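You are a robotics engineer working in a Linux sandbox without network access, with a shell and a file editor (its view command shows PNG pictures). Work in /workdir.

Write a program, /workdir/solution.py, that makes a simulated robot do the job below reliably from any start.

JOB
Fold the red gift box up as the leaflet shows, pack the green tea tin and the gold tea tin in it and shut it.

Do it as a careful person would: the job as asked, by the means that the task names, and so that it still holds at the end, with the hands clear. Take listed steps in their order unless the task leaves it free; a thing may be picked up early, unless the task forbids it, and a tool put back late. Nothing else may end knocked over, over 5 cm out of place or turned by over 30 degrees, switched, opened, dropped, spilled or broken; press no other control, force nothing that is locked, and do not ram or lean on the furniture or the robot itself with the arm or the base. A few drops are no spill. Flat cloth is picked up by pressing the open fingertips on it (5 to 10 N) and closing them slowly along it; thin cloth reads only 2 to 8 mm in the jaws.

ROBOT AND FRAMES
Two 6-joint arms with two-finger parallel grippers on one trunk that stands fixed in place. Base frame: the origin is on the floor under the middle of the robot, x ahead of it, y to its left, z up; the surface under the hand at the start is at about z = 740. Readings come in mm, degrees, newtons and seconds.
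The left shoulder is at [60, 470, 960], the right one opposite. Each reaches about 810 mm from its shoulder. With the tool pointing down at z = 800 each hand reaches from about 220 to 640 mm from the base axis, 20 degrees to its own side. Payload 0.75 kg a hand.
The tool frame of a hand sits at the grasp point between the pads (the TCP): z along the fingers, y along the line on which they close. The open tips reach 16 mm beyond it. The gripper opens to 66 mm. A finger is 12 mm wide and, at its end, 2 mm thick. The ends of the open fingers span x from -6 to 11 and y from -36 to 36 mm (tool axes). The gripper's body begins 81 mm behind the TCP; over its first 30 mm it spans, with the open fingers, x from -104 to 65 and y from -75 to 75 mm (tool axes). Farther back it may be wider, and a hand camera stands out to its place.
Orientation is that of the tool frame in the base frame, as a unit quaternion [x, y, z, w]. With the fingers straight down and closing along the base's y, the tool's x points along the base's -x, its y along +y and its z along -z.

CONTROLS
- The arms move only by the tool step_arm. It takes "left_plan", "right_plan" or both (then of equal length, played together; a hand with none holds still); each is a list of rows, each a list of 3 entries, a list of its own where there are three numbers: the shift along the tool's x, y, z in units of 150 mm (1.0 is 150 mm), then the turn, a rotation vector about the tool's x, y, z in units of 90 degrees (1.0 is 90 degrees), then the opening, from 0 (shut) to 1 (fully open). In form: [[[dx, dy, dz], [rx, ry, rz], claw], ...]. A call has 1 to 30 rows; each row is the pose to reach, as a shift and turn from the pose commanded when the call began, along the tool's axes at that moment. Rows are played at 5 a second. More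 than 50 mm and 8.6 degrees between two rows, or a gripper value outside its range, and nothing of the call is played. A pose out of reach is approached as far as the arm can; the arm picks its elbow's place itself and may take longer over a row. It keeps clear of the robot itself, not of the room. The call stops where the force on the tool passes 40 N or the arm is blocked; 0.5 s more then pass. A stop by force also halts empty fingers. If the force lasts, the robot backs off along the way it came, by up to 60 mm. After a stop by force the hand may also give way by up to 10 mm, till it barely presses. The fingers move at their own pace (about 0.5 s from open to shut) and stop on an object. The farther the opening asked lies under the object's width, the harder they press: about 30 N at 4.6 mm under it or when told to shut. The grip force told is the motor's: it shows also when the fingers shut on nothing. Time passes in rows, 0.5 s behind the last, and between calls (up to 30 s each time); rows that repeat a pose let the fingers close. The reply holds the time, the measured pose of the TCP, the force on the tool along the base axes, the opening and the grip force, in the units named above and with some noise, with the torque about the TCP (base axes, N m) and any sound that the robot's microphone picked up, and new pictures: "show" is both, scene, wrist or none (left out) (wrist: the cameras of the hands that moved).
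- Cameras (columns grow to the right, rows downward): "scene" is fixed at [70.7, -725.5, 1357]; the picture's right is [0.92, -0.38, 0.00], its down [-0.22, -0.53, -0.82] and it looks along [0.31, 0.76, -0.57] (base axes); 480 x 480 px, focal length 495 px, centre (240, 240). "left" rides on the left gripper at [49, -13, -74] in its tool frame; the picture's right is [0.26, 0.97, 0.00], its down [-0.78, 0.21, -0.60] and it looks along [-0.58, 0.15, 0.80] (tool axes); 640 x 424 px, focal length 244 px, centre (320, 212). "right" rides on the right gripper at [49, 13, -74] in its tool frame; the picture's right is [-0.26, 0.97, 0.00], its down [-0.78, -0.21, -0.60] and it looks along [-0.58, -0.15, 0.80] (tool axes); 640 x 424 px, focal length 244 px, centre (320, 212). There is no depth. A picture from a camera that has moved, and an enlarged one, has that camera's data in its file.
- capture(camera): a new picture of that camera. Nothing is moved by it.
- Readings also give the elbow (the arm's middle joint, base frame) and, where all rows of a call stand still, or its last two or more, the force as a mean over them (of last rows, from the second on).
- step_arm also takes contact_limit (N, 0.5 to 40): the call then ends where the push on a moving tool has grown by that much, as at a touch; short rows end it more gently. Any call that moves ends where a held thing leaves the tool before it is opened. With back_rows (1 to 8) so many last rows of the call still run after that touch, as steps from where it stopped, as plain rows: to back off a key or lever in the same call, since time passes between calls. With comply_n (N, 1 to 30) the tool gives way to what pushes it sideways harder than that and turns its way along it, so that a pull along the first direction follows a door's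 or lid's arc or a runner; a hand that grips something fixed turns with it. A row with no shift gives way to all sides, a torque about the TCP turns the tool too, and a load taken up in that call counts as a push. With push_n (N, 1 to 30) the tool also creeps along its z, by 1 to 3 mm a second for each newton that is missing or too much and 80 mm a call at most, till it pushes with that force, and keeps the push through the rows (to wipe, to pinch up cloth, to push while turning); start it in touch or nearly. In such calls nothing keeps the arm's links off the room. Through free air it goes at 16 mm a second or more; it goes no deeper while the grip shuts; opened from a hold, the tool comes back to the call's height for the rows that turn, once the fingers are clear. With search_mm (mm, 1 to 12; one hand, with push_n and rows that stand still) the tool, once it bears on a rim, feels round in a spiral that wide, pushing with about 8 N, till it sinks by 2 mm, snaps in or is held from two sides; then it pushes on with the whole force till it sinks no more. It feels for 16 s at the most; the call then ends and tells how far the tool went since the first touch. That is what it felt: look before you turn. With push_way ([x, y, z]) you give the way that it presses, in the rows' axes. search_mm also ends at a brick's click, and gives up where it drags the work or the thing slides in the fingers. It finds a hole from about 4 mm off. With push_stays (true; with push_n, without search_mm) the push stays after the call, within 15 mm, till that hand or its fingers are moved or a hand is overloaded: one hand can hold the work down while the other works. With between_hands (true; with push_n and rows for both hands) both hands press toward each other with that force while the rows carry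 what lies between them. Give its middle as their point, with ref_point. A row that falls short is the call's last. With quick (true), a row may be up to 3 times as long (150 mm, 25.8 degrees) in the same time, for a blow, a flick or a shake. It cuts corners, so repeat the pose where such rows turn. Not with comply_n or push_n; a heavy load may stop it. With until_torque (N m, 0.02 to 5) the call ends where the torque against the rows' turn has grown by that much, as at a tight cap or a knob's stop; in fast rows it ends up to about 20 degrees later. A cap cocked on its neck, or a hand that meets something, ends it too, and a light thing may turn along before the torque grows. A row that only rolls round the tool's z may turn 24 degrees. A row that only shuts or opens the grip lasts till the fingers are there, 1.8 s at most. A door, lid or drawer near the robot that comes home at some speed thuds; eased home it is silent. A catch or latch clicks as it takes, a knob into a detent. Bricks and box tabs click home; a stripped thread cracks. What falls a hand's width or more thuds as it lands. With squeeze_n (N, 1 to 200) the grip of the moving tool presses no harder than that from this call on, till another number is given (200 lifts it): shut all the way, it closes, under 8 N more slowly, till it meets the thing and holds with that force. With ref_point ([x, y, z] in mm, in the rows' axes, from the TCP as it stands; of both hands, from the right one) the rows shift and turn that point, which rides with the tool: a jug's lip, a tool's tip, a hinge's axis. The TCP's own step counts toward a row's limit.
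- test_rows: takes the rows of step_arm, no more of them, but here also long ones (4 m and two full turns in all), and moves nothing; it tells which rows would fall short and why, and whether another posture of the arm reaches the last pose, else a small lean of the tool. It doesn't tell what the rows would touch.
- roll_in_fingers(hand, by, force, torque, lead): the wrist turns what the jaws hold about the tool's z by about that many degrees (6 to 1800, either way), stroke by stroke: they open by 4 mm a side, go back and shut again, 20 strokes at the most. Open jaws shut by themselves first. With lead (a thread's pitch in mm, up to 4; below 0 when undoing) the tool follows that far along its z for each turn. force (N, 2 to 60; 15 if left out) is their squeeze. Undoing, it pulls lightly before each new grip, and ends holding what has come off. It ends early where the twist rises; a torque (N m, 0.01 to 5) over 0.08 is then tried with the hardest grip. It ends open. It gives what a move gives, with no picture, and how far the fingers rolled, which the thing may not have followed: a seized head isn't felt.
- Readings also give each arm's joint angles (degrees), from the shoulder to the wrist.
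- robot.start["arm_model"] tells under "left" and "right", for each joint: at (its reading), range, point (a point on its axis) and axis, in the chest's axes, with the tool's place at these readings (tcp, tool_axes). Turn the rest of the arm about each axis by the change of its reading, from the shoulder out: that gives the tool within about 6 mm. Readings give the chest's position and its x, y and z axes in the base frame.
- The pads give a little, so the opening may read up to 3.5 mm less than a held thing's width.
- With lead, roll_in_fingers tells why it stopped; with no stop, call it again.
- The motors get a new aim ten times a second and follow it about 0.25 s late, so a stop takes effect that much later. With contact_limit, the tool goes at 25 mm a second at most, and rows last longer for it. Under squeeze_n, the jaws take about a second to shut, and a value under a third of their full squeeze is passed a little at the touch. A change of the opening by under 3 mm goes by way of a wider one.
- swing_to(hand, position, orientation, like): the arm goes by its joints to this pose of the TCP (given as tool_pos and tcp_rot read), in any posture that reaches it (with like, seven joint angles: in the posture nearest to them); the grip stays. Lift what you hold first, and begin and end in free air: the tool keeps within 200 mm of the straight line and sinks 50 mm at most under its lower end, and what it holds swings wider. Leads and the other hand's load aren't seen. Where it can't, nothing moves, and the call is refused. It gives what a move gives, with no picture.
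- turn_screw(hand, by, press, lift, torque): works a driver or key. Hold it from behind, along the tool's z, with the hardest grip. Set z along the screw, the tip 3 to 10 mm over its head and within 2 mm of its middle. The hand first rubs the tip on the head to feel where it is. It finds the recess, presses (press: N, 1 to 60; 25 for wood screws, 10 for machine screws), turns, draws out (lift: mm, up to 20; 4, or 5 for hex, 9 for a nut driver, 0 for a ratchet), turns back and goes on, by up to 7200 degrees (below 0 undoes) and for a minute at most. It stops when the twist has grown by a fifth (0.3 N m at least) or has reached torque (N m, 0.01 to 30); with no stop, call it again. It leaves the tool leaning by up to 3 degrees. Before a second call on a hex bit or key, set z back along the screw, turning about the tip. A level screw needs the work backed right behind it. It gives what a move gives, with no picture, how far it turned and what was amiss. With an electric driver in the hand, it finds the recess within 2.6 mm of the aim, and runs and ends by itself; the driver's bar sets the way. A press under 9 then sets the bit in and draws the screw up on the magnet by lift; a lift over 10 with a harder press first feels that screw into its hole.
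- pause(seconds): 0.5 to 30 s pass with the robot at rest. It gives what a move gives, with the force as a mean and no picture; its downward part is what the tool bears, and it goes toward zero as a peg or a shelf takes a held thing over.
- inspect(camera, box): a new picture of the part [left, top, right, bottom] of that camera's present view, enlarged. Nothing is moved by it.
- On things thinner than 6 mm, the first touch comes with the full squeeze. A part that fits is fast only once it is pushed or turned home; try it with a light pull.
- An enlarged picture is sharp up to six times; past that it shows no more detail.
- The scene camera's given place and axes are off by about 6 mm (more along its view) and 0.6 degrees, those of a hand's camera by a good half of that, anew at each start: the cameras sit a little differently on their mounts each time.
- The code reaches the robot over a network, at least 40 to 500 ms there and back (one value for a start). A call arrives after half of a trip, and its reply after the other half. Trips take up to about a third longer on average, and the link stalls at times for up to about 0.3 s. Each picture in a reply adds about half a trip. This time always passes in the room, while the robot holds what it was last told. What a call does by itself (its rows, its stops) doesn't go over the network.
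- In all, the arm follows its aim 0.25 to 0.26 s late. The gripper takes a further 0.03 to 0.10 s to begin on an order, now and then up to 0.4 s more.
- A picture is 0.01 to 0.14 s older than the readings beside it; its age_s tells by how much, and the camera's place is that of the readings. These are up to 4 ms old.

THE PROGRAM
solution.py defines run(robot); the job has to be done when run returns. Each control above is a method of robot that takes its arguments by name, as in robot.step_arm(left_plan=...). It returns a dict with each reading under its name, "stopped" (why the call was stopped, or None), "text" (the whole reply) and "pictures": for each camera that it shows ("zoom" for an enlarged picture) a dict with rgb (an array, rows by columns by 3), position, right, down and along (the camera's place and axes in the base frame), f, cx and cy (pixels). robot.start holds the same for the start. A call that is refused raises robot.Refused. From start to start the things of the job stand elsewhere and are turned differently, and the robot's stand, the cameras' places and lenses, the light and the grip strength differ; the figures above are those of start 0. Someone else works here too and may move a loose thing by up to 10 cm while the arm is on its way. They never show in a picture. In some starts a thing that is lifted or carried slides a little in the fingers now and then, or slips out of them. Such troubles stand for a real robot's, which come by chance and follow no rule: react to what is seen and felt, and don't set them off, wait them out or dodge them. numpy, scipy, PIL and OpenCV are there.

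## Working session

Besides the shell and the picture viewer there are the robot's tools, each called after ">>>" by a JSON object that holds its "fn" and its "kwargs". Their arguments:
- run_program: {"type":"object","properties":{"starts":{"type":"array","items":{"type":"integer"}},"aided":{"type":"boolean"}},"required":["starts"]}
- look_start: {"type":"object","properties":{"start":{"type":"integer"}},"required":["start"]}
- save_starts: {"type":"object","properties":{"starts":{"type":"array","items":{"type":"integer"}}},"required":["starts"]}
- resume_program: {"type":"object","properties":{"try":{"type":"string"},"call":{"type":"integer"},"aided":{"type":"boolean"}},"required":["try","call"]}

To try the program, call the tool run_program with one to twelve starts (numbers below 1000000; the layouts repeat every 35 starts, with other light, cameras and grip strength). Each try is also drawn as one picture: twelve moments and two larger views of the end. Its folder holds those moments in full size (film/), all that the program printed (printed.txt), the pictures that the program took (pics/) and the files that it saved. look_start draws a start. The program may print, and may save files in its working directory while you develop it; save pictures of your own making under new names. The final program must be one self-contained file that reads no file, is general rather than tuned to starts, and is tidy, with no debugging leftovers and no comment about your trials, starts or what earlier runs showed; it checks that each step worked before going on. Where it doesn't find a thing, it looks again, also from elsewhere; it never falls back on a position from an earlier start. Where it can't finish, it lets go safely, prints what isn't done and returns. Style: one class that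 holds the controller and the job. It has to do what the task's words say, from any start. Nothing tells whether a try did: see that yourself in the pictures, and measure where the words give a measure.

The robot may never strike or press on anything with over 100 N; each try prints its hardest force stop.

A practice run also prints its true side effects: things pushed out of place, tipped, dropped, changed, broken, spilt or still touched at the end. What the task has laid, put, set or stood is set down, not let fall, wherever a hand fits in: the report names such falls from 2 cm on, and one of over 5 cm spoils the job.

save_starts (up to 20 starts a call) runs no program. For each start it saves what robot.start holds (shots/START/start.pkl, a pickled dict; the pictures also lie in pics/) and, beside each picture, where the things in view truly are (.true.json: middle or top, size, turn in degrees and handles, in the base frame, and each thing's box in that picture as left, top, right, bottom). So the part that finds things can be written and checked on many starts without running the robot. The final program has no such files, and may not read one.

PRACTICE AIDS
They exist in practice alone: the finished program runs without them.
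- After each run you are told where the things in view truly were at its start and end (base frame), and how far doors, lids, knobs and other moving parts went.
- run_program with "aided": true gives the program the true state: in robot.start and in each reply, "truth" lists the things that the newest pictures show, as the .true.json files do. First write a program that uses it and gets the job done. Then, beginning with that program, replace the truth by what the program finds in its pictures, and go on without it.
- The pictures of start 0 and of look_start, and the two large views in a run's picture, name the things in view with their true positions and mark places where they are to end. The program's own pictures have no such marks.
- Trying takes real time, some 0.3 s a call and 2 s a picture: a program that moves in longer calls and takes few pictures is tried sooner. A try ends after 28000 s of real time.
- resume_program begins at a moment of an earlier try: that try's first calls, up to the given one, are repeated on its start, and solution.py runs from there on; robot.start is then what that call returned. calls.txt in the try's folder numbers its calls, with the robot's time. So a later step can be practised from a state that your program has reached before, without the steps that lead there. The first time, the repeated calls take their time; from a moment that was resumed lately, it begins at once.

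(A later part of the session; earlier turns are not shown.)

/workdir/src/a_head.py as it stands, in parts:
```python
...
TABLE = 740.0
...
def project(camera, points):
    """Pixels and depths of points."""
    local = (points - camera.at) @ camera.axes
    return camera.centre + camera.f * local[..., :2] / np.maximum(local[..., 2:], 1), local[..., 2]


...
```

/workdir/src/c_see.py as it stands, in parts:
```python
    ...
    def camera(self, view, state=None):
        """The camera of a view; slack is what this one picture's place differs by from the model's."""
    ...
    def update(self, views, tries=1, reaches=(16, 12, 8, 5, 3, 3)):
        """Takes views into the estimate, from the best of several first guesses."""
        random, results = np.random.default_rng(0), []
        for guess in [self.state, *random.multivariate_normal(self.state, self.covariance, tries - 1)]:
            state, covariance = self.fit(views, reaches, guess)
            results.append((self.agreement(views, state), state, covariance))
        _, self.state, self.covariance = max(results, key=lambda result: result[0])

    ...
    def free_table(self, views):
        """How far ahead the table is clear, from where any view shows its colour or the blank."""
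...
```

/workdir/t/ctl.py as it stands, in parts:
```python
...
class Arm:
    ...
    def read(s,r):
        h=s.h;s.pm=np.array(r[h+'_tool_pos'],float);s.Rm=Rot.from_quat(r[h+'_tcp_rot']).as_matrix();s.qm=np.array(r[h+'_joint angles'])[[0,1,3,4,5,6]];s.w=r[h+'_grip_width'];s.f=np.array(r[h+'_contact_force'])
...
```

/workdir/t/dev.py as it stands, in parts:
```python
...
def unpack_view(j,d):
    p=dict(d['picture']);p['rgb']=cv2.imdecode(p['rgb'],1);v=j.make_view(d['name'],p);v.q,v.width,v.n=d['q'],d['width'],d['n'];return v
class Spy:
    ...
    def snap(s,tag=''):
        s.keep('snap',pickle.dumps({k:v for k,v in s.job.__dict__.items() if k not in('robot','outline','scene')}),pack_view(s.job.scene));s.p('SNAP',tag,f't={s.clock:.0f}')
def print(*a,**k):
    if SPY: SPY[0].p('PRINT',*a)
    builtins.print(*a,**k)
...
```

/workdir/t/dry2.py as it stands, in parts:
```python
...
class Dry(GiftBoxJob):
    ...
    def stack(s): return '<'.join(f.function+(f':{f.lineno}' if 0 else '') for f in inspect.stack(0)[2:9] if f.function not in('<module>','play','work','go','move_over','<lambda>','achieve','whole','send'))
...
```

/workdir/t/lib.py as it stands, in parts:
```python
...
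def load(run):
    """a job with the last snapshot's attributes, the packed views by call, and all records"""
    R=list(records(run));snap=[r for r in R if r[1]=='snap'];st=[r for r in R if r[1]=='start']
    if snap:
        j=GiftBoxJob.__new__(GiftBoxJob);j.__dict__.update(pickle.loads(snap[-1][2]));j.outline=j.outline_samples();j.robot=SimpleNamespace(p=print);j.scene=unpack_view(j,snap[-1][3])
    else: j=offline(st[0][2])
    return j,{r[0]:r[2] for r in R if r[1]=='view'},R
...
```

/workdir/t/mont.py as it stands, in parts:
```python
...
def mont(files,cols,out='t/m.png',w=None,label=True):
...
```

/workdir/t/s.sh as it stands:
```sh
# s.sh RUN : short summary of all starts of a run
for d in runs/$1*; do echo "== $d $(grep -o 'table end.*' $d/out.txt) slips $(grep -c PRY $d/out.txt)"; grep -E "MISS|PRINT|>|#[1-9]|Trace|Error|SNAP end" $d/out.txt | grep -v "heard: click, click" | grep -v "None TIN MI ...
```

>>> {"fn": "run_program", "kwargs": {"starts": [1,32,2,8,22,25,9,20], "aided": true}}

```text
start 1: the program ran to its end; ended at 133 s after 68 calls; force stops 0; side effects: none; picture: runs/059_start1/film.png
truly, at the start (base frame, mm): red gift box middle [364.0, 83.0, 741.0], turned 171.0 degrees; green tea tin middle [426.0, 444.0, 750.0], turned -88.0 degrees; red gift box inside top [364.0, 81.0, 743.0], turned 171.0 degrees; gold tea tin middle [410.0, -269.0, 750.0], turned 138.0 degrees; red gift box lid middle [331.0, -126.0, 741.0], turned to 0.0 degrees (shut 90.0, open 0.0); red gift box back wall middle [347.0, -24.0, 741.0], turned to -0.0 degrees (shut 90.0, open 0.0); red gift box inner wall middle [391.0, 249.0, 741.0], turned to -0.0 degrees (shut 90.0, open 0.0); red gift box wall top middle [386.0, 220.0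, 741.0], turned to -0.0 degrees (shut 90.0, open 0.0); red gift box front wall middle [381.0, 190.0, 741.0], turned to -0.0 degrees (shut 90.0, open 0.0); red gift box left lid wing middle [432.0, -145.0, 741.0], turned to 0.0 degrees (shut 90.0, open 0.0); red gift box right lid wing middle [230.0, -113.0, 741.0], turned to 0.0 degrees (shut 90.0, open 0.0); red gift box left back ear middle [459.0, -41.0, 741.0], turned to 0.0 degrees (shut 90.0, open 0.0); red gift box right back ear middle [236.0, -5.0, 741.0], turned to 0.0 degrees (shut 90.0, open 0.0); red gift box left front ear middle [493.0, 172.0, 741.0], turned to -0.0 degrees (shut 90.0, open 0.0); red gift box lid flap middle [316.0, -223.0, 741.0], turned to 0.0 degrees (shut 90.0, open 0.0); red gift box right front ear middle [270.0, 207.0, 741.0], turned to -0.0 degrees (shut 90.0, open 0.0)
truly, at the end (base frame, mm): red gift box middle [364.0, 83.0, 741.0], turned 171.0 degrees; green tea tin middle [426.0, 444.0, 750.0], turned -88.0 degrees; red gift box inside top [364.0, 81.0, 743.0], turned 171.0 degrees; gold tea tin middle [415.0, -316.0, 750.0], turned 138.0 degrees; red gift box inner wall middle [391.0, 249.0, 741.0], turned to -0.0 degrees (shut 90.0, open 0.0); red gift box wall top middle [386.0, 220.0, 741.0], turned to -0.0 degrees (shut 90.0, open 0.0); red gift box lid flap middle [316.0, -223.0, 741.0], turned to 0.0 degrees (shut 90.0, open 0.0); red gift box front wall middle [381.0, 190.0, 741.0], turned to -0.0 degrees (shut 90.0, open 0.0); red gift box lid middle [331.0, -126.0, 741.0], turned to 0.0 degrees (shut 90.0, open 0.0); red gift box left lid wing middle [432.0, -145.0, 741.0], turned to 0.0 degrees (shut 90.0, open 0.0); red gift box right front ear middle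 [270.0, 207.0, 741.0], turned to -0.0 degrees (shut 90.0, open 0.0); red gift box left front ear middle [493.0, 172.0, 741.0], turned to -0.0 degrees (shut 90.0, open 0.0); red gift box right lid wing middle [230.0, -113.0, 741.0], turned to 0.0 degrees (shut 90.0, open 0.0); red gift box right side middle [253.0, 101.0, 741.0], turned to -0.0 degrees (shut 90.0, open 0.0); red gift box back wall middle [347.0, -24.0, 741.0], turned to -0.0 degrees (shut 90.0, open 0.0); red gift box left back ear middle [459.0, -41.0, 741.0], turned to 0.0 degrees (shut 90.0, open 0.0)
truly, parts that move: red gift box lid turns from 90 (shut) to 0 (open) degrees: 0 at the start, 0 to 0 on the way, 0 at the end; red gift box back wall turns from 90 (shut) to 0 (open) degrees: -0 at the start, -0 to -0 on the way, -0 at the end; red gift box inner wall turns from 90 (shut) to 0 (open) degrees: -0 at the start, -0 to -0 on the way, -0 at the end; red gift box wall top turns from 90 (shut) to 0 (open) degrees: -0 at the start, -0 to -0 on the way, -0 at the end; red gift box front wall turns from 90 (shut) to 0 (open) degrees: -0 at the start, -0 to -0 on the way, -0 at the end; red gift box left lid wing turns from 90 (shut) to 0 (open) degrees: 0 at the start, 0 to 0 on the way, 0 at the end; red gift box right lid wing turns from 90 (shut) to 0 (open) degrees: 0 at the start, 0 to 0 on the way, 0 at the end; red gift box left back ear turns from 90 (shut) to 0 (open) degrees: 0 at the start, 0 to 0 on the way, 0 at the end
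Giving up: could not clear the gold tin away. Not done: lay the blank out, fold the tray, fold the lid, pack the tins, shut the box.

start 32: the program ran to its end; ended at 521 s after 178 calls; force stops 0; side effects: none; picture: runs/059_start32/film.png
truly, at the start (base frame, mm): red gift box middle [318.0, -75.0, 741.0], turned 143.0 degrees; green tea tin middle [326.0, 264.0, 750.0], turned 48.0 degrees; red gift box inside top [317.0, -77.0, 743.0], turned 143.0 degrees; gold tea tin middle [324.0, -498.0, 750.0], turned 46.0 degrees; red gift box left back ear middle [345.0, -229.0, 741.0], turned to 0.0 degrees (shut 90.0, open 0.0); red gift box left lid wing middle [272.0, -309.0, 741.0], turned to 0.0 degrees (shut 90.0, open 0.0); red gift box left side middle [409.0, -143.0, 741.0], turned to -0.0 degrees (shut 90.0, open 0.0); red gift box right front ear middle [291.0, 78.0, 741.0], turned to -0.0 degrees (shut 90.0, open 0.0); red gift box front wall middle [382.0, 12.0, 741.0], turned to -0.0 degrees (shut 90.0, open 0.0); red gift box wall top middle [400.0, 36.0, 741.0], turned to -0.0 degrees (shut 90.0, open 0.0); red gift box inner wall middle [417.0, 59.0, 741.0], turned to -0.0 degrees (shut 90.0, open 0.0); red gift box back wall middle [253.0, -162.0, 741.0], turned to -0.0 degrees (shut 90.0, open 0.0); red gift box lid middle [192.0, -245.0, 741.0], turned to -0.0 degrees (shut 90.0, open 0.0); red gift box right side middle [227.0, -8.0, 741.0], turned to -0.0 degrees (shut 90.0, open 0.0); red gift box left front ear middle [473.0, -56.0, 741.0], turned to -0.0 degrees (shut 90.0, open 0.0); gift box leaflet middle [613.0, 9.0, 873.0], turned -88.0 degrees
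truly, at the end (base frame, mm): red gift box middle [405.0, 8.0, 742.0], turned 180.0 degrees; green tea tin middle [322.0, 325.0, 750.0], turned 48.0 degrees; red gift box inside top [405.0, 6.0, 743.0], turned 180.0 degrees; gold tea tin middle [324.0, -498.0, 750.0], turned 46.0 degrees; red gift box wall top middle [406.0, 86.0, 796.0], turned to 70.1 degrees (shut 90.0, open 0.0); red gift box front wall middle [406.0, 89.0, 768.0], turned to 89.7 degrees (shut 90.0, open 0.0); red gift box inner wall middle [406.0, 82.0, 771.0], turned to 107.6 degrees (shut 90.0, open 0.0); red gift box lid flap middle [403.0, -302.0, 742.0], turned to 0.0 degrees (shut 90.0, open 0.0); red gift box lid middle [404.0, -204.0, 741.0], turned to 0.0 degrees (shut 90.0, open 0.0); red gift box left lid wing middle [506.0, -208.0, 742.0], turned to 0.1 degrees (shut 90.0, open 0.0); red gift box right lid wing middle [301.0, -206.0, 742.0], turned to 0.3 degrees (shut 90.0, open 0.0); red gift box right side middle [319.0, 8.0, 768.0], turned to 91.3 degrees (shut 90.0, open 0.0); red gift box left side middle [491.0, 7.0, 768.0], turned to 91.4 degrees (shut 90.0, open 0.0); red gift box back wall middle [404.0, -101.0, 741.0], turned to -0.0 degrees (shut 90.0, open 0.0); red gift box left back ear middle [461.0, -70.0, 767.0], turned to 91.2 degrees (shut 90.0, open 0.0); red gift box right back ear middle [348.0, -68.0, 767.0], turned to 93.8 degrees (shut 90.0, open 0.0)
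truly, parts that move: red gift box left back ear turns from 90 (shut) to 0 (open) degrees: 0 at the start, -58.6 to 159.8 on the way, 91.2 at the end; red gift box left lid wing turns from 90 (shut) to 0 (open) degrees: 0 at the start, 0 to 0.1 on the way, 0.1 at the end; red gift box left side turns from 90 (shut) to 0 (open) degrees: -0 at the start, -0 to 154.7 on the way, 91.4 at the end; red gift box right front ear turns from 90 (shut) to 0 (open) degrees: -0 at the start, -55.6 to 161.2 on the way, 89.6 at the end; red gift box front wall turns from 90 (shut) to 0 (open) degrees: -0 at the start, -0 to 90.5 on the way, 89.7 at the end; red gift box wall top turns from 90 (shut) to 0 (open) degrees: -0 at the start, -0 to 97.4 on the way, 70.1 at the end; red gift box inner wall turns from 90 (shut) to 0 (open) degrees: -0 at the start, -0 to 109.7 on the way, 107.6 at the end; red gift box back wall turns from 90 (shut) to 0 (open) degrees: -0 at the start, -0.1 to 0.2 on the way, -0 at the end
Giving up: could not click the inner wall home. Not done: fold the tray, fold the lid, pack the tins, shut the box.

start 2: the program ran to its end; ended at 349 s after 125 calls; force stops 0; side effects: none; picture: runs/059_start2/film.png
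truly, at the start (base frame, mm): red gift box middle [389.0, 148.0, 741.0], turned 142.0 degrees; green tea tin middle [386.0, 447.0, 750.0], turned 95.0 degrees; red gift box inside top [388.0, 147.0, 743.0], turned 142.0 degrees; gold tea tin middle [395.0, -309.0, 750.0], turned -71.0 degrees; red gift box lid middle [259.0, -18.0, 741.0], turned to -0.0 degrees (shut 90.0, open 0.0); red gift box left lid wing middle [338.0, -84.0, 741.0], turned to 0.0 degrees (shut 90.0, open 0.0); red gift box back wall middle [323.0, 63.0, 741.0], turned to -0.0 degrees (shut 90.0, open 0.0); red gift box left back ear middle [412.0, -6.0, 741.0], turned to 0.0 degrees (shut 90.0, open 0.0); red gift box lid flap middle [199.0, -96.0, 741.0], turned to 0.0 degrees (shut 90.0, open 0.0); red gift box right lid wing middle [176.0, 42.0, 741.0], turned to 0.0 degrees (shut 90.0, open 0.0); red gift box inner wall middle [492.0, 280.0, 741.0], turned to -0.0 degrees (shut 90.0, open 0.0); red gift box wall top middle [474.0, 257.0, 741.0], turned to -0.0 degrees (shut 90.0, open 0.0); red gift box right back ear middle [234.0, 133.0, 741.0], turned to 0.0 degrees (shut 90.0, open 0.0); red gift box right front ear middle [366.0, 302.0, 741.0], turned to -0.0 degrees (shut 90.0, open 0.0); red gift box front wall middle [456.0, 233.0, 741.0], turned to -0.0 degrees (shut 90.0, open 0.0); red gift box left side middle [478.0, 78.0, 741.0], turned to -0.0 degrees (shut 90.0, open 0.0)
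truly, at the end (base frame, mm): red gift box middle [403.0, 81.0, 742.0], turned 180.0 degrees; green tea tin middle [386.0, 447.0, 750.0], turned 95.0 degrees; red gift box inside top [403.0, 79.0, 743.0], turned 180.0 degrees; gold tea tin middle [394.0, -323.0, 750.0], turned -71.0 degrees; red gift box lid flap middle [402.0, -229.0, 741.0], turned to 0.0 degrees (shut 90.0, open 0.0); red gift box inner wall middle [403.0, 249.0, 742.0], turned to -0.0 degrees (shut 90.0, open 0.0); red gift box wall top middle [403.0, 219.0, 742.0], turned to 0.2 degrees (shut 90.0, open 0.0); red gift box right front ear middle [342.0, 158.0, 771.0], turned to 92.3 degrees (shut 90.0, open 0.0); red gift box left front ear middle [465.0, 158.0, 772.0], turned to 92.3 degrees (shut 90.0, open 0.0); red gift box front wall middle [403.0, 189.0, 742.0], turned to 0.0 degrees (shut 90.0, open 0.0); red gift box lid middle [403.0, -130.0, 741.0], turned to 0.0 degrees (shut 90.0, open 0.0); red gift box left lid wing middle [505.0, -134.0, 742.0], turned to 0.2 degrees (shut 90.0, open 0.0); red gift box right lid wing middle [300.0, -133.0, 742.0], turned to 0.1 degrees (shut 90.0, open 0.0); red gift box right side middle [313.0, 81.0, 768.0], turned to 82.9 degrees (shut 90.0, open 0.0); red gift box left side middle [493.0, 81.0, 768.0], turned to 81.5 degrees (shut 90.0, open 0.0); red gift box back wall middle [403.0, -27.0, 742.0], turned to -0.0 degrees (shut 90.0, open 0.0)
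truly, parts that move: red gift box lid turns from 90 (shut) to 0 (open) degrees: -0 at the start, -0.1 to 0.2 on the way, 0 at the end; red gift box left lid wing turns from 90 (shut) to 0 (open) degrees: 0 at the start, 0 to 0.3 on the way, 0.2 at the end; red gift box back wall turns from 90 (shut) to 0 (open) degrees: -0 at the start, -0 to 0.1 on the way, -0 at the end; red gift box left back ear turns from 90 (shut) to 0 (open) degrees: 0 at the start, -57.5 to 0.1 on the way, -24.7 at the end; red gift box lid flap turns from 90 (shut) to 0 (open) degrees: 0 at the start, 0 to 0 on the way, 0 at the end; red gift box right lid wing turns from 90 (shut) to 0 (open) degrees: 0 at the start, 0 to 0.1 on the way, 0.1 at the end; red gift box inner wall turns from 90 (shut) to 0 (open) degrees: -0 at the start, -0 to -0 on the way, -0 at the end; red gift box wall top turns from 90 (shut) to 0 (open) degrees: -0 at the start, -0 to 0.3 on the way, 0.2 at the end
Could not fold the back ears in at this try: the right arm does not reach.
Could not fold the back ears in at this try: the right arm does not reach.
Could not fold the back ears in at this try: the right arm does not reach.
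Could not fold the back ears in at this try: the right arm does not reach.
Giving up: could not fold the back ears in. Not done: fold the tray, fold the lid, pack the tins, shut the box.

start 8: the program ran to its end; ended at 356 s after 149 calls; force stops 0; side effects: none; picture: runs/059_start8/film.png
truly, at the start (base frame, mm): red gift box middle [477.0, -16.0, 741.0], turned -161.0 degrees; green tea tin middle [624.0, 340.0, 750.0], turned -129.0 degrees; red gift box inside top [478.0, -18.0, 743.0], turned -161.0 degrees; gold tea tin middle [399.0, -350.0, 750.0], turned -166.0 degrees; red gift box right front ear middle [336.0, 50.0, 741.0], turned to -0.0 degrees (shut 90.0, open 0.0); red gift box inner wall middle [424.0, 143.0, 741.0], turned to -0.0 degrees (shut 90.0, open 0.0); red gift box wall top middle [433.0, 115.0, 741.0], turned to -0.0 degrees (shut 90.0, open 0.0); red gift box front wall middle [442.0, 86.0, 741.0], turned to -0.0 degrees (shut 90.0, open 0.0); red gift box right side middle [370.0, -52.0, 741.0], turned to -0.0 degrees (shut 90.0, open 0.0); red gift box left front ear middle [550.0, 122.0, 741.0], turned to -0.0 degrees (shut 90.0, open 0.0); red gift box right back ear middle [404.0, -154.0, 741.0], turned to 0.0 degrees (shut 90.0, open 0.0); red gift box left side middle [584.0, 20.0, 741.0], turned to -0.0 degrees (shut 90.0, open 0.0); red gift box back wall middle [512.0, -119.0, 741.0], turned to -0.0 degrees (shut 90.0, open 0.0); red gift box right lid wing middle [448.0, -252.0, 741.0], turned to 0.0 degrees (shut 90.0, open 0.0)
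truly, at the end (base frame, mm): red gift box middle [400.0, 71.0, 742.0], turned -179.0 degrees; green tea tin middle [624.0, 340.0, 750.0], turned -129.0 degrees; red gift box inside top [400.0, 69.0, 743.0], turned -179.0 degrees; gold tea tin middle [402.0, -380.0, 750.0], turned -166.0 degrees; red gift box inner wall middle [396.0, 238.0, 742.0], turned to -0.0 degrees (shut 90.0, open 0.0); red gift box lid flap middle [407.0, -239.0, 741.0], turned to 0.0 degrees (shut 90.0, open 0.0); red gift box left front ear middle [461.0, 150.0, 773.0], turned to 91.4 degrees (shut 90.0, open 0.0); red gift box wall top middle [397.0, 209.0, 742.0], turned to 0.3 degrees (shut 90.0, open 0.0); red gift box right front ear middle [339.0, 147.0, 770.0], turned to 90.5 degrees (shut 90.0, open 0.0); red gift box front wall middle [398.0, 179.0, 741.0], turned to 0.0 degrees (shut 90.0, open 0.0); red gift box lid middle [405.0, -141.0, 742.0], turned to -0.0 degrees (shut 90.0, open 0.0); red gift box right lid wing middle [303.0, -146.0, 742.0], turned to 0.0 degrees (shut 90.0, open 0.0); red gift box left lid wing middle [508.0, -142.0, 742.0], turned to 0.2 degrees (shut 90.0, open 0.0); red gift box left side middle [492.0, 73.0, 768.0], turned to 79.0 degrees (shut 90.0, open 0.0); red gift box right side middle [312.0, 69.0, 768.0], turned to 85.6 degrees (shut 90.0, open 0.0); red gift box back wall middle [403.0, -38.0, 742.0], turned to -0.0 degrees (shut 90.0, open 0.0)
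truly, parts that move: red gift box right front ear turns from 90 (shut) to 0 (open) degrees: -0 at the start, -53.8 to 159 on the way, 90.5 at the end; red gift box inner wall turns from 90 (shut) to 0 (open) degrees: -0 at the start, -0 to -0 on the way, -0 at the end; red gift box wall top turns from 90 (shut) to 0 (open) degrees: -0 at the start, -0 to 0.4 on the way, 0.3 at the end; red gift box front wall turns from 90 (shut) to 0 (open) degrees: -0 at the start, -0 to -0 on the way, 0 at the end; red gift box right side turns from 90 (shut) to 0 (open) degrees: -0 at the start, -0 to 155.1 on the way, 85.6 at the end; red gift box left front ear turns from 90 (shut) to 0 (open) degrees: -0 at the start, -53.3 to 161.6 on the way, 91.4 at the end; red gift box right back ear turns from 90 (shut) to 0 (open) degrees: 0 at the start, -59.6 to 0.1 on the way, -32.7 at the end; red gift box left side turns from 90 (shut) to 0 (open) degrees: -0 at the start, -0 to 154.7 on the way, 79 at the end
Could not fold the back ears in at this try: the right arm does not reach.
Could not fold the back ears in at this try: the right arm does not reach.
Could not fold the back ears in at this try: the right arm does not reach.
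Could not fold the back ears in at this try: the right arm does not reach.
Giving up: could not fold the back ears in. Not done: fold the tray, fold the lid, pack the tins, shut the box.

start 22: the program ran to its end; ended at 958 s after 350 calls; force stops 0; side effects: none; picture: runs/059_start22/film.png
truly, at the start (base frame, mm): red gift box middle [401.0, 52.0, 741.0], turned 143.0 degrees; green tea tin middle [362.0, 380.0, 750.0], turned 75.0 degrees; red gift box inside top [400.0, 50.0, 743.0], turned 143.0 degrees; gold tea tin middle [417.0, -313.0, 750.0], turned 83.0 degrees; red gift box right front ear middle [376.0, 206.0, 741.0], turned to -0.0 degrees (shut 90.0, open 0.0); red gift box inner wall middle [502.0, 185.0, 741.0], turned to -0.0 degrees (shut 90.0, open 0.0); red gift box wall top middle [485.0, 162.0, 741.0], turned to -0.0 degrees (shut 90.0, open 0.0); red gift box front wall middle [467.0, 138.0, 741.0], turned to -0.0 degrees (shut 90.0, open 0.0); red gift box right side middle [311.0, 120.0, 741.0], turned to 0.0 degrees (shut 90.0, open 0.0); red gift box lid middle [273.0, -116.0, 741.0], turned to -0.0 degrees (shut 90.0, open 0.0); red gift box back wall middle [335.0, -34.0, 741.0], turned to -0.0 degrees (shut 90.0, open 0.0); red gift box right lid wing middle [189.0, -57.0, 741.0], turned to 0.0 degrees (shut 90.0, open 0.0); red gift box right back ear middle [246.0, 35.0, 741.0], turned to 0.0 degrees (shut 90.0, open 0.0); red gift box left front ear middle [556.0, 69.0, 741.0], turned to -0.0 degrees (shut 90.0, open 0.0); red gift box left lid wing middle [352.0, -181.0, 741.0], turned to 0.0 degrees (shut 90.0, open 0.0); red gift box lid flap middle [213.0, -195.0, 741.0], turned to 0.0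 degrees (shut 90.0, open 0.0)
truly, at the end (base frame, mm): red gift box middle [392.0, 16.0, 741.0], turned 178.0 degrees; red gift box wall top middle [395.0, 94.0, 795.0], turned to 81.1 degrees (shut 90.0, open 0.0); red gift box front wall middle [395.0, 98.0, 768.0], turned to 89.5 degrees (shut 90.0, open 0.0); red gift box inner wall middle [395.0, 90.0, 769.0], turned to 98.1 degrees (shut 90.0, open 0.0); red gift box lid flap middle [395.0, 86.0, 768.0], turned to 85.8 degrees (shut 90.0, open 0.0); red gift box lid middle [392.0, 9.0, 792.0], turned to 94.0 degrees (shut 90.0, open 0.0); red gift box right lid wing middle [313.0, 14.0, 772.0], turned to 98.5 degrees (shut 90.0, open 0.0); red gift box left lid wing middle [470.0, 9.0, 772.0], turned to 102.4 degrees (shut 90.0, open 0.0); red gift box right side middle [306.0, 18.0, 768.0], turned to 90.3 degrees (shut 90.0, open 0.0); red gift box left side middle [478.0, 13.0, 768.0], turned to 90.9 degrees (shut 90.0, open 0.0); red gift box back wall middle [390.0, -67.0, 768.0], turned to 87.8 degrees (shut 90.0, open 0.0); red gift box right back ear middle [333.0, -61.0, 768.0], turned to 89.5 degrees (shut 90.0, open 0.0); gift box leaflet middle [734.0, 67.0, 873.0], turned -93.0 degrees
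truly, parts that move: red gift box right front ear turns from 90 (shut) to 0 (open) degrees: -0 at the start, -54.8 to 158.1 on the way, 89.6 at the end; red gift box inner wall turns from 90 (shut) to 0 (open) degrees: -0 at the start, -0 to 100.4 on the way, 98.1 at the end; red gift box wall top turns from 90 (shut) to 0 (open) degrees: -0 at the start, -0 to 97.1 on the way, 81.1 at the end; red gift box front wall turns from 90 (shut) to 0 (open) degrees: -0 at the start, -0.4 to 90.5 on the way, 89.5 at the end; red gift box right side turns from 90 (shut) to 0 (open) degrees: 0 at the start, -0.3 to 155.2 on the way, 90.3 at the end; red gift box lid turns from 90 (shut) to 0 (open) degrees: -0 at the start, -0.2 to 94 on the way, 94 at the end; red gift box back wall turns from 90 (shut) to 0 (open) degrees: -0 at the start, -0.5 to 90.5 on the way, 87.8 at the end; red gift box right lid wing turns from 90 (shut) to 0 (open) degrees: 0 at the start, 0 to 172 on the way, 98.5 at the end
Could not fold a wing up at this try: the card's edge slips off the finger.
The box is folded, packed and shut.

start 25: the program ran to its end; ended at 874 s after 324 calls; force stops 0; side effects: none; picture: runs/059_start25/film.png
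truly, at the start (base frame, mm): red gift box middle [444.0, 74.0, 741.0], turned -180.0 degrees; green tea tin middle [501.0, 387.0, 750.0], turned 100.0 degrees; red gift box inside top [444.0, 73.0, 743.0], turned -180.0 degrees; gold tea tin middle [618.0, -330.0, 750.0], turned -164.0 degrees; red gift box inner wall middle [444.0, 242.0, 741.0], turned to -0.0 degrees (shut 90.0, open 0.0); red gift box wall top middle [444.0, 213.0, 741.0], turned to -0.0 degrees (shut 90.0, open 0.0); red gift box front wall middle [444.0, 183.0, 741.0], turned to -0.0 degrees (shut 90.0, open 0.0); red gift box right front ear middle [331.0, 182.0, 741.0], turned to -0.0 degrees (shut 90.0, open 0.0); red gift box left front ear middle [557.0, 182.0, 741.0], turned to -0.0 degrees (shut 90.0, open 0.0); red gift box right side middle [331.0, 74.0, 741.0], turned to -0.0 degrees (shut 90.0, open 0.0); red gift box right back ear middle [331.0, -33.0, 741.0], turned to 0.0 degrees (shut 90.0, open 0.0); red gift box left side middle [558.0, 74.0, 741.0], turned to -0.0 degrees (shut 90.0, open 0.0); red gift box right lid wing middle [342.0, -140.0, 741.0], turned to 0.0 degrees (shut 90.0, open 0.0); red gift box back wall middle [444.0, -34.0, 741.0], turned to -0.0 degrees (shut 90.0, open 0.0); red gift box lid middle [444.0, -137.0, 741.0], turned to 0.0 degrees (shut 90.0, open 0.0); red gift box lid flap middle [445.0, -235.0, 741.0], turned to 0.0 degrees (shut 90.0, open 0.0)
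truly, at the end (base frame, mm): red gift box middle [409.0, -2.0, 741.0], turned 178.0 degrees; red gift box wall top middle [412.0, 77.0, 795.0], turned to 81.8 degrees (shut 90.0, open 0.0); red gift box front wall middle [412.0, 80.0, 768.0], turned to 89.5 degrees (shut 90.0, open 0.0); red gift box inner wall middle [412.0, 73.0, 769.0], turned to 97.3 degrees (shut 90.0, open 0.0); red gift box lid flap middle [412.0, 69.0, 768.0], turned to 85.9 degrees (shut 90.0, open 0.0); red gift box lid middle [409.0, -9.0, 792.0], turned to 93.9 degrees (shut 90.0, open 0.0); red gift box right lid wing middle [330.0, -3.0, 772.0], turned to 98.6 degrees (shut 90.0, open 0.0); red gift box right side middle [323.0, 1.0, 768.0], turned to 90.0 degrees (shut 90.0, open 0.0); red gift box left lid wing middle [487.0, -8.0, 772.0], turned to 102.5 degrees (shut 90.0, open 0.0); red gift box left side middle [496.0, -4.0, 768.0], turned to 90.8 degrees (shut 90.0, open 0.0); dotted back panel middle [470.0, -520.0, 812.0], turned 0.0 degrees; red gift box back wall middle [407.0, -84.0, 768.0], turned to 87.8 degrees (shut 90.0, open 0.0); front sign middle [335.0, -625.0, 764.0], turned -90.0 degrees; upright middle [605.0, -595.0, 829.0], turned -90.0 degrees; gift box leaflet middle [748.0, -19.0, 873.0], turned -98.0 degrees; upright middle [605.0, -655.0, 829.0], turned -90.0 degrees
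truly, parts that move: red gift box inner wall turns from 90 (shut) to 0 (open) degrees: -0 at the start, -1.6 to 99.8 on the way, 97.3 at the end; red gift box wall top turns from 90 (shut) to 0 (open) degrees: -0 at the start, -0.1 to 97.7 on the way, 81.8 at the end; red gift box front wall turns from 90 (shut) to 0 (open) degrees: -0 at the start, -0 to 90.5 on the way, 89.5 at the end; red gift box right front ear turns from 90 (shut) to 0 (open) degrees: -0 at the start, -55.5 to 160.7 on the way, 89.6 at the end; red gift box left front ear turns from 90 (shut) to 0 (open) degrees: -0 at the start, -52.6 to 162.4 on the way, 89.6 at the end; red gift box right side turns from 90 (shut) to 0 (open) degrees: -0 at the start, -0 to 155 on the way, 90 at the end; red gift box right back ear turns from 90 (shut) to 0 (open) degrees: 0 at the start, -59.5 to 159.3 on the way, 89.5 at the end; red gift box left side turns from 90 (shut) to 0 (open) degrees: -0 at the start, -0 to 154.4 on the way, 90.8 at the end
Could not fold a wing up at this try: the card's edge slips off the finger.
Could not fold the flap up at this try: the card's edge slips off the finger.
The box is folded, packed and shut.

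start 9: the program ran to its end; ended at 885 s after 312 calls; force stops 0; side effects: none; picture: runs/059_start9/film.png
truly, at the start (base frame, mm): red gift box middle [441.0, 14.0, 741.0], turned -6.0 degrees; green tea tin middle [540.0, 417.0, 750.0], turned -119.0 degrees; red gift box inside top [442.0, 15.0, 743.0], turned -6.0 degrees; gold tea tin middle [394.0, -279.0, 750.0], turned 65.0 degrees; red gift box left lid wing middle [360.0, 237.0, 741.0], turned to 0.0 degrees (shut 90.0, open 0.0); red gift box left back ear middle [339.0, 132.0, 741.0], turned to 0.0 degrees (shut 90.0, open 0.0); red gift box lid middle [462.0, 224.0, 741.0], turned to 0.0 degrees (shut 90.0, open 0.0); red gift box back wall middle [452.0, 121.0, 741.0], turned to -0.0 degrees (shut 90.0, open 0.0); red gift box left front ear middle [319.0, -82.0, 741.0], turned to -0.0 degrees (shut 90.0, open 0.0); red gift box wall top middle [428.0, -124.0, 741.0], turned to -0.0 degrees (shut 90.0, open 0.0); red gift box inner wall middle [425.0, -153.0, 741.0], turned to -0.0 degrees (shut 90.0, open 0.0); red gift box front wall middle [431.0, -94.0, 741.0], turned to -0.0 degrees (shut 90.0, open 0.0); red gift box lid flap middle [471.0, 322.0, 741.0], turned to 0.0 degrees (shut 90.0, open 0.0); red gift box left side middle [329.0, 25.0, 741.0], turned to -0.0 degrees (shut 90.0, open 0.0); red gift box right lid wing middle [564.0, 217.0, 741.0], turned to 0.0 degrees (shut 90.0, open 0.0); red gift box right back ear middle [564.0, 110.0, 741.0], turned to 0.0 degrees (shut 90.0, open 0.0)
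truly, at the end (base frame, mm): red gift box middle [413.0, -17.0, 741.0], turned 1.0 degrees; red gift box wall top middle [414.0, -95.0, 795.0], turned to 81.3 degrees (shut 90.0, open 0.0); red gift box front wall middle [414.0, -98.0, 768.0], turned to 89.5 degrees (shut 90.0, open 0.0); red gift box inner wall middle [414.0, -91.0, 769.0], turned to 97.8 degrees (shut 90.0, open 0.0); red gift box lid flap middle [414.0, -87.0, 767.0], turned to 85.7 degrees (shut 90.0, open 0.0); red gift box lid middle [413.0, -10.0, 792.0], turned to 94.1 degrees (shut 90.0, open 0.0); red gift box left lid wing middle [334.0, -14.0, 772.0], turned to 98.6 degrees (shut 90.0, open 0.0); red gift box left side middle [327.0, -18.0, 768.0], turned to 90.8 degrees (shut 90.0, open 0.0); red gift box right lid wing middle [490.0, -11.0, 772.0], turned to 102.1 degrees (shut 90.0, open 0.0); red gift box right side middle [499.0, -15.0, 768.0], turned to 89.6 degrees (shut 90.0, open 0.0); red gift box back wall middle [411.0, 66.0, 768.0], turned to 87.8 degrees (shut 90.0, open 0.0); dotted back panel middle [420.0, -470.0, 812.0], turned 0.0 degrees; gift box leaflet middle [692.0, 2.0, 873.0], turned -96.0 degrees; upright middle [555.0, -545.0, 829.0], turned -90.0 degrees; front sign middle [285.0, -575.0, 764.0], turned -90.0 degrees
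truly, parts that move: red gift box left lid wing turns from 90 (shut) to 0 (open) degrees: 0 at the start, 0 to 172 on the way, 98.6 at the end; red gift box left back ear turns from 90 (shut) to 0 (open) degrees: 0 at the start, -58.2 to 160.2 on the way, 89.5 at the end; red gift box lid turns from 90 (shut) to 0 (open) degrees: 0 at the start, -0.2 to 94.1 on the way, 94.1 at the end; red gift box back wall turns from 90 (shut) to 0 (open) degrees: -0 at the start, -0.2 to 90.5 on the way, 87.8 at the end; red gift box left front ear turns from 90 (shut) to 0 (open) degrees: -0 at the start, -55.7 to 161.2 on the way, 89.6 at the end; red gift box wall top turns from 90 (shut) to 0 (open) degrees: -0 at the start, -0 to 97.9 on the way, 81.3 at the end; red gift box inner wall turns from 90 (shut) to 0 (open) degrees: -0 at the start, -0 to 100.3 on the way, 97.8 at the end; red gift box front wall turns from 90 (shut) to 0 (open) degrees: -0 at the start, -0 to 90.5 on the way, 89.5 at the end
Could not fold a wing up at this try: the card's edge slips off the finger.
The box is folded, packed and shut.

start 20: the program ran to its end; ended at 1300 s after 429 calls; force stops 0; side effects: none; picture: runs/059_start20/film.png
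truly, at the start (base frame, mm): red gift box middle [405.0, 147.0, 741.0], turned 160.0 degrees; green tea tin middle [448.0, 414.0, 750.0], turned 9.0 degrees; red gift box inside top [405.0, 145.0, 743.0], turned 160.0 degrees; gold tea tin middle [564.0, -257.0, 750.0], turned 115.0 degrees; red gift box right front ear middle [336.0, 287.0, 741.0], turned to -0.0 degrees (shut 90.0, open 0.0); red gift box inner wall middle [463.0, 304.0, 741.0], turned to -0.0 degrees (shut 90.0, open 0.0); red gift box wall top middle [453.0, 277.0, 741.0], turned to -0.0 degrees (shut 90.0, open 0.0); red gift box front wall middle [443.0, 249.0, 741.0], turned to -0.0 degrees (shut 90.0, open 0.0); red gift box lid middle [333.0, -51.0, 741.0], turned to 0.0 degrees (shut 90.0, open 0.0); red gift box right lid wing middle [236.0, -19.0, 741.0], turned to 0.0 degrees (shut 90.0, open 0.0); red gift box right side middle [299.0, 186.0, 741.0], turned to -0.0 degrees (shut 90.0, open 0.0); red gift box lid flap middle [299.0, -144.0, 741.0], turned to 0.0 degrees (shut 90.0, open 0.0); red gift box left front ear middle [548.0, 209.0, 741.0], turned to -0.0 degrees (shut 90.0, open 0.0); red gift box back wall middle [368.0, 45.0, 741.0], turned to -0.0 degrees (shut 90.0, open 0.0); red gift box right back ear middle [262.0, 85.0, 741.0], turned to 0.0 degrees (shut 90.0, open 0.0); red gift box left lid wing middle [428.0, -90.0, 741.0], turned to 0.0 degrees (shut 90.0, open 0.0)
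truly, at the end (base frame, mm): red gift box middle [415.0, 42.0, 741.0], turned 179.0 degrees; red gift box wall top middle [416.0, 121.0, 795.0], turned to 81.4 degrees (shut 90.0, open 0.0); red gift box lid flap middle [416.0, 112.0, 777.0], turned to 88.7 degrees (shut 90.0, open 0.0); red gift box front wall middle [416.0, 124.0, 768.0], turned to 89.5 degrees (shut 90.0, open 0.0); red gift box inner wall middle [416.0, 117.0, 769.0], turned to 97.7 degrees (shut 90.0, open 0.0); red gift box lid middle [415.0, 35.0, 797.0], turned to 90.9 degrees (shut 90.0, open 0.0); red gift box right lid wing middle [336.0, 40.0, 776.0], turned to 99.2 degrees (shut 90.0, open 0.0); red gift box right side middle [328.0, 43.0, 768.0], turned to 89.7 degrees (shut 90.0, open 0.0); red gift box left lid wing middle [493.0, 38.0, 777.0], turned to 102.6 degrees (shut 90.0, open 0.0); dotted back panel middle [470.0, -470.0, 812.0], turned 0.0 degrees; red gift box left side middle [501.0, 41.0, 768.0], turned to 90.9 degrees (shut 90.0, open 0.0); red gift box back wall middle [414.0, -41.0, 768.0], turned to 87.6 degrees (shut 90.0, open 0.0); red gift box right back ear middle [357.0, -36.0, 768.0], turned to 89.7 degrees (shut 90.0, open 0.0); gift box leaflet middle [756.0, 3.0, 873.0], turned -88.0 degrees
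truly, parts that move: red gift box right front ear turns from 90 (shut) to 0 (open) degrees: -0 at the start, -55.4 to 159.9 on the way, 89.6 at the end; red gift box inner wall turns from 90 (shut) to 0 (open) degrees: -0 at the start, -0 to 100.5 on the way, 97.7 at the end; red gift box wall top turns from 90 (shut) to 0 (open) degrees: -0 at the start, -0 to 97.4 on the way, 81.4 at the end; red gift box front wall turns from 90 (shut) to 0 (open) degrees: -0 at the start, -0 to 90.5 on the way, 89.5 at the end; red gift box lid turns from 90 (shut) to 0 (open) degrees: 0 at the start, -0.2 to 91.2 on the way, 90.9 at the end; red gift box right lid wing turns from 90 (shut) to 0 (open) degrees: 0 at the start, 0 to 172 on the way, 99.2 at the end; red gift box right side turns from 90 (shut) to 0 (open) degrees: -0 at the start, -0 to 155.1 on the way, 89.7 at the end; red gift box lid flap turns from 90 (shut) to 0 (open) degrees: 0 at the start, 0 to 127.9 on the way, 88.7 at the end
Could not fold a side up at this try: the card's edge slips off the finger.
Could not fold a wing up at this try: the card's edge slips off the finger.
Could not fold the flap up at this try: the card's edge slips off the finger.
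Could not pack the green tin at this try: a move was stopped.
The box is folded, packed and shut.
```

```bash
cd /workdir && sh t/s.sh 059
```

```text
== runs/059_start1 table end 578.0 slips 0
[26] SNAP clear the gold tin away #1 t=46
[41] SNAP clear the gold tin away #2 t=77
[54] SNAP clear the gold tin away #2 t=104
[67] PRINT Giving up: could not clear the gold tin away. Not done: lay the blank out, fold the tray, fold the lid, pack the tins, shut the box.
[68] SNAP end t=133
[67]    T [364.0, 83.0, 171.0, 0]  | err [4.3 1.8 0.2] 
== runs/059_start2 table end 578.0 slips 0
[95] PRINT Could not fold the back ears in at this try: the right arm does not reach.
[100] SNAP fold the back ears in #1 t=284
[103] PRINT Could not fold the back ears in at this try: the right arm does not reach.
[108] SNAP fold the back ears in #2 t=304
[111] PRINT Could not fold the back ears in at this try: the right arm does not reach.
[116] SNAP fold the back ears in #2 t=324
[119] PRINT Could not fold the back ears in at this try: the right arm does not reach.
[124] PRINT Giving up: could not fold the back ears in. Not done: fold the tray, fold the lid, pack the tins, shut the box.
[125] SNAP end t=349
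[124]    T [403.0, 81.0, 180.0, 0] s+=83 s-=82 fe+=92 fe-=92 | err [ 4.2 -5.5 -0.9] s-=3
== runs/059_start20 table end 578.0 slips 2
[13]    TIN gold [564.0, -257.0, 750.0] 115.0 0 err [10.   6.2 -0.2] TIN MISS
[15]    TIN gold [564.0, -257.0, 750.0] 115.0 0 err [12.8  8.5 -0.2] TIN MISS
[20]    TIN gold [565.0, -275.0, 750.0] 115.0 0 err [13.   9.  -0.2] TIN MISS
[58]    VISION MISS ['side-']
[60] PRINT Could not fold a side up at this try: the card's edge slips off the finger.
[65] SNAP fold a side up #1 t=150
[171]    VISION MISS ['wing-']
[176]    VISION MISS ['wing-']
[178] PRINT Could not fold a wing up at this try: the card's edge slips off the finger.
[183] SNAP fold a wing up #1 t=546
[230]    VISION MISS ['flap']
[232] PRINT Could not fold the flap up at this try: the card's edge slips off the finger.
[429]    T [415.0, 42.0, 179.0, 0] s+=90 s-=91 fe+=90 fe-=90 front=90 top=81 inner=98 back=88 lid=91 w+=99 w-=103 flap=89 | err [5.3 5.5 0.5] inner=3
== runs/059_start22 table end 512.0 slips 0
[37] SNAP move the box #1 t=63
[177]    VISION MISS ['wing-']
[182]    VISION MISS ['wing-']
[184] PRINT Could not fold a wing up at this try: the card's edge slips off the finger.
[189] SNAP fold a wing up #1 t=501
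[330]    VISION MISS ['lid', 'flap', 'back']
[330] SNAP shut the lid #1 t=893
[339]    VISION MISS ['flap']
[350]    VISION MISS ['back']
[350] PRINT The box is folded, packed and shut.
[350] SNAP end t=957
[350]    T [392.0, 16.0, 178.0, 0] s+=90 s-=91 fe+=90 fe-=90 front=90 top=81 inner=98 back=88 lid=94 w+=98 w-=102 flap=86 | err [5.  5.7 0.8] top=-3 back=23
== runs/059_start25 table end 578.0 slips 2
[141]    VISION MISS ['wing-']
[146]    VISION MISS ['wing-']
[148] PRINT Could not fold a wing up at this try: the card's edge slips off the finger.
[153] SNAP fold a wing up #1 t=424
[200]    VISION MISS ['flap']
[202] PRINT Could not fold the flap up at this try: the card's edge slips off the finger.
[207] SNAP fold the flap up #1 t=561
[324] PRINT The box is folded, packed and shut.
[324] SNAP end t=874
[324]    T [409.0, -2.0, 178.0, 0] s+=90 s-=91 fe+=90 fe-=90 front=90 top=82 inner=97 lid=94 w+=99 w-=102 flap=86 | err [-0.2  4.   0.3] top=-4 inner=4
== runs/059_start32 table end 524.0 slips 0
[156]    VISION MISS ['top', 'inner']
[156] SNAP click the inner wall home #1 t=469
[163]    VISION MISS ['top']
[163] SNAP click the inner wall home #2 t=485
[170]    VISION MISS ['top']
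[170] SNAP click the inner wall home #2 t=500
[177]    VISION MISS ['top']
[177] PRINT Giving up: could not click the inner wall home. Not done: fold the tray, fold the lid, pack the tins, shut the box.
[178] SNAP end t=520
[177]    T [405.0, 8.0, 180.0, 0] s+=91 s-=91 fe+=90 fe-=90 front=90 top=70 inner=108 | err [ 5.7 -5.  -0.7] top=13 inner=-11
== runs/059_start8 table end 578.0 slips 0
[29] SNAP clear the gold tin away #1 t=46
[42] SNAP clear the gold tin away #2 t=70
[49]    TIN gold [402.0, -380.0, 750.0] -166.0 0 err [10.8  2.8  0.2] TIN MISS
[119] PRINT Could not fold the back ears in at this try: the right arm does not reach.
[124] SNAP fold the back ears in #1 t=300
[127] PRINT Could not fold the back ears in at this try: the right arm does not reach.
[132] SNAP fold the back ears in #2 t=318
[135] PRINT Could not fold the back ears in at this try: the right arm does not reach.
[140] SNAP fold the back ears in #2 t=335
[143] PRINT Could not fold the back ears in at this try: the right arm does not reach.
[148] PRINT Giving up: could not fold the back ears in. Not done: fold the tray, fold the lid, pack the tins, shut the box.
[149] SNAP end t=356
[148]    T [400.0, 71.0, -179.0, 0] s+=86 s-=79 fe+=90 fe-=91 | err [5.4 1.9 0.8] s-=6 fe-=-5
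== runs/059_start9 table end 578.0 slips 0
[147]    VISION MISS ['wing+']
[152]    VISION MISS ['wing+']
[154] PRINT Could not fold a wing up at this try: the card's edge slips off the finger.
[159] SNAP fold a wing up #1 t=444
[292]    VISION MISS ['flap', 'back']
[292] SNAP shut the lid #1 t=820
[301]    VISION MISS ['flap']
[312] PRINT The box is folded, packed and shut.
[312] SNAP end t=884
[312]    T [413.0, -17.0, 1.0, 0] s+=90 s-=91 fe+=90 fe-=90 front=90 top=81 inner=98 back=88 lid=94 w+=102 w-=99 flap=86 | err [-6.6  1.2  0.2] top=-3 inner=3
23:44
```

```bash
cd /workdir
sed -n '/pack the green tin #0/,$p' runs/059_start20/out.txt | sed 's/s+=9. s-=9. //; s/fe+=90 fe-=90 front=90 top=8. inner=9. //' | cut -c1-210; for s in 22 9; do echo; sed -n '/shut the lid #0/,$p' runs/059_start$s/out.txt | sed 's/s+=9. s-=9. //; s/fe+=90 fe-=90 front=90 top=8. inner=9. //' | cut -c1-200; done
```

```text
[273] SNAP pack the green tin #0 t=824
[276]    TIN green [448.0, 414.0, 750.0] 9.0 0 err [ 3.  12.   1.8] TIN MISS
[278]    TIN green [448.0, 414.0, 750.0] 9.0 0 err [ 2.2  5.  -2.5] 
[282]   > stopped in row 12 (left hand): the held thing left the tool; the commanded pose is now the measured one
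[282] PRINT Could not pack the green tin at this try: a move was stopped.
[288]    T [400.0, -3.0, 180.0, 0] lid=26 w+=100 w-=103 flap=66 | err [ 4.8  4.1 -0.3] 
[288] SNAP pack the green tin #1 t=860
[291]    TIN green [437.0, 413.0, 750.0] 3.0 0 err [5. 8. 3.] 
[293]    TIN green [361.0, 406.0, 750.0] 3.0 0 err None TIN MISS
[295]    TIN green [361.0, 406.0, 750.0] 3.0 0 err [3. 7. 1.] 
[297]    TIN green [361.0, 406.0, 750.0] 3.0 0 err [4.5 6.5 0.8] 
[299]    TIN green [361.0, 406.0, 750.0] 3.0 0 err [5.  7.5 1. ] 
[312]    T [407.0, -2.0, 178.0, 0] lid=26 w+=100 w-=103 flap=66 | err [5.1 3.8 0.2] 
[312]    TIN green [435.0, -10.0, 753.0] 0.0 0 err [ 8.8  1.  -1.5] 
[317]    T [407.0, -2.0, 178.0, 0] lid=26 w+=100 w-=103 flap=66 | err [4.7 4.1 0. ] 
[317] SNAP pack the gold tin #0 t=931
[319]    TIN gold [565.0, -275.0, 750.0] 115.0 0 err [10.2  8.   0.2] TIN MISS
[324]    TIN gold [542.0, -275.0, 750.0] 115.0 0 err [7.8 6.5 0. ] 
[326]    TIN gold [542.0, -275.0, 750.0] 115.0 0 err [8.5 7.  0.2] TIN MISS
[328]    TIN gold [542.0, -275.0, 750.0] 115.0 0 err [7.  6.8 0.2] 
[330]    TIN gold [542.0, -275.0, 750.0] 115.0 0 err [6.8 6.5 0. ] 
[344]    T [405.0, -2.0, 178.0, 0] lid=26 w+=100 w-=103 flap=66 | err [5.5 3.9 0.1] 
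[344]    TIN green [443.0, -9.0, 753.0] 0.0 0 err [ 9.5  0.5 -0.5] 
[344]    TIN gold [374.0, -8.0, 753.0] 178.0 0 err [4.  2.8 0.5] 
[349]    T [405.0, -2.0, 178.0, 0] lid=26 w+=100 w-=103 flap=66 | err [5.3 4.1 0. ] 
[349] SNAP shut the lid #0 t=1016
[358]    T [405.0, -5.0, 178.0, 0] fe+=90 fe-=90 be+=91 be-=93 front=90 top=80 inner=99 back=90 lid=57 w+=100 w-=103 flap=66 | err [5.4 5.6 0.1] 
[369]    T [406.0, 15.0, 178.0, 0] lid=39 w+=100 w-=103 flap=66 | err [5.5 4.2 0.4] flap=182
[369]    VISION MISS ['flap']
[369] SNAP shut the lid #1 t=1086
[378]    T [406.0, 12.0, 178.0, 0] fe+=90 fe-=90 be+=91 be-=93 front=90 top=81 inner=98 back=88 lid=62 w+=100 w-=103 flap=66 | err [6.1 6.4 0.3] back=3 lid=-4 flap=183
[378]    VISION MISS ['flap']
[389]    T [408.0, 30.0, 178.0, 0] lid=42 w+=100 w-=103 flap=66 | err [5.3 4.8 0.4] inner=3 lid=-31 flap=182
[389]    VISION MISS ['lid', 'flap']
[389] SNAP shut the lid #2 t=1158
[398]    T [408.0, 27.0, 179.0, 0] fe+=90 fe-=90 be+=89 be-=90 front=90 top=81 inner=98 back=86 lid=66 w+=100 w-=103 flap=66 | err [ 5.   5.3 -0.2] be+=4 inner=3 back=4 lid=-5 flap=182
[398]    VISION MISS ['flap']
[409]    T [412.0, 44.0, 178.0, 0] lid=44 w+=99 w-=103 flap=66 | err [ 5.5  5.1 -0.2] inner=3 lid=-29 flap=57
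[409]    VISION MISS ['lid', 'flap']
[409] SNAP shut the lid #2 t=1229
[418]    T [412.0, 42.0, 178.0, 0] fe-=90 be+=90 be-=90 front=90 top=81 inner=98 back=86 lid=65 w+=99 w-=103 flap=66 | err [ 5.3  4.8 -0.1] be+=4 inner=3 back=4 lid=-5 flap=58
[418]    VISION MISS ['flap']
[429]    T [415.0, 42.0, 179.0, 0] back=88 lid=91 w+=99 w-=103 flap=89 | err [5.3 5.5 0.5] inner=3
[429] PRINT The box is folded, packed and shut.
[429] SNAP end t=1298
[429] cpu 67.266757572

[310] SNAP shut the lid #0 t=828
[319]    T [392.0, -3.0, 177.0, 0] be+=90 be-=92 front=90 top=81 inner=98 back=90 lid=57 w+=99 w-=103 flap=60 | err [4.7 6.2 1.1] be+=4 top=-3
[330]    T [393.0, 16.0, 178.0, 0] back=50 lid=41 w+=99 w-=103 flap=63 | err [4.6 5.5 0. ] top=-3 back=38 lid=-38 flap=46
[330]    VISION MISS ['lid', 'flap', 'back']
[330] SNAP shut the lid #1 t=893
[339]    T [393.0, 14.0, 178.0, 0] be+=89 be-=89 front=90 top=81 inner=98 back=86 lid=65 w+=99 w-=103 flap=63 | err [4.5 6.6 0.6] be+=6 be-=3 top=-3 lid=-3 flap=46
[339]    VISION MISS ['flap']
[350]    T [392.0, 16.0, 178.0, 0] back=88 lid=94 w+=98 w-=102 flap=86 | err [5.  5.7 0.8] top=-3 back=23
[350]    VISION MISS ['back']
[350] PRINT The box is folded, packed and shut.
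[350] SNAP end t=957
[350] cpu 57.452719241

[271] SNAP shut the lid #0 t=754
[281]    T [411.0, 1.0, 2.0, 0] s+=89 s-=91 be+=93 be-=91 front=90 top=81 inner=98 back=90 lid=59 w+=103 w-=99 flap=58 | err [-6.7  1.  -0.2] top=-3 inner=3
[292]    T [412.0, -18.0, 1.0, 0] s+=89 s-=91 back=49 lid=40 w+=103 w-=99 flap=60 | err [-6.7  0.6  0.2] top=-3 inner=3 back=14 lid=-11 flap=26
[292]    VISION MISS ['flap', 'back']
[292] SNAP shut the lid #1 t=820
[301]    T [412.0, -15.0, 1.0, 0] s+=89 s-=91 be+=93 be-=91 front=90 top=81 inner=98 back=88 lid=63 w+=103 w-=99 flap=60 | err [-6.6  0.4 -0.1] top=-3 inner=3 flap=26
[301]    VISION MISS ['flap']
[312]    T [413.0, -17.0, 1.0, 0] back=88 lid=94 w+=102 w-=99 flap=86 | err [-6.6  1.2  0.2] top=-3 inner=3
[312] PRINT The box is folded, packed and shut.
[312] SNAP end t=884
[312] cpu 48.213536359
```

```bash
cd /workdir && cat > t/ft.py <<'EOF'
exec(open('t/lib.py').read())
ims=[]
for run in sys.argv[1:]:
    j,V,R=load(run);snap=[r for r in R if r[1]=='snap'][0];j.__dict__.update(pickle.loads(snap[2]))
    st=[r for r in R if r[1]=='start'][0][2]
    views=[j.scene]+[unpack_view(j,V[k]) for k in sorted(V)[:6]]
    print(run,j.free_table(views),[j.free_table([v]) for v in views])
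    if len(sys.argv)==2:
        xs, ys = np.meshgrid(np.arange(512, 580, 8.0), np.arange(-240, 241, 20.0))
        for v in views:
            im=v.picture['rgb'].copy();P,d=project(j.camera(v),np.stack([xs, ys, 0 * xs + TABLE], -1).reshape(-1,3))
            for p in P[d>0]:
                if abs(p).max()<2000: cv2.circle(im,(int(p[0]),int(p[1])),1,(0,0,255),-1)
            ims.append(im)
if ims: mont(ims,4,w=380)
EOF
python3 t/ft.py 059_start22
```

```text
059_start22 512.0 [np.float64(512.0), np.float64(512.0), np.float64(512.0), np.float64(512.0), np.float64(512.0), np.float64(512.0), np.float64(512.0)]
```

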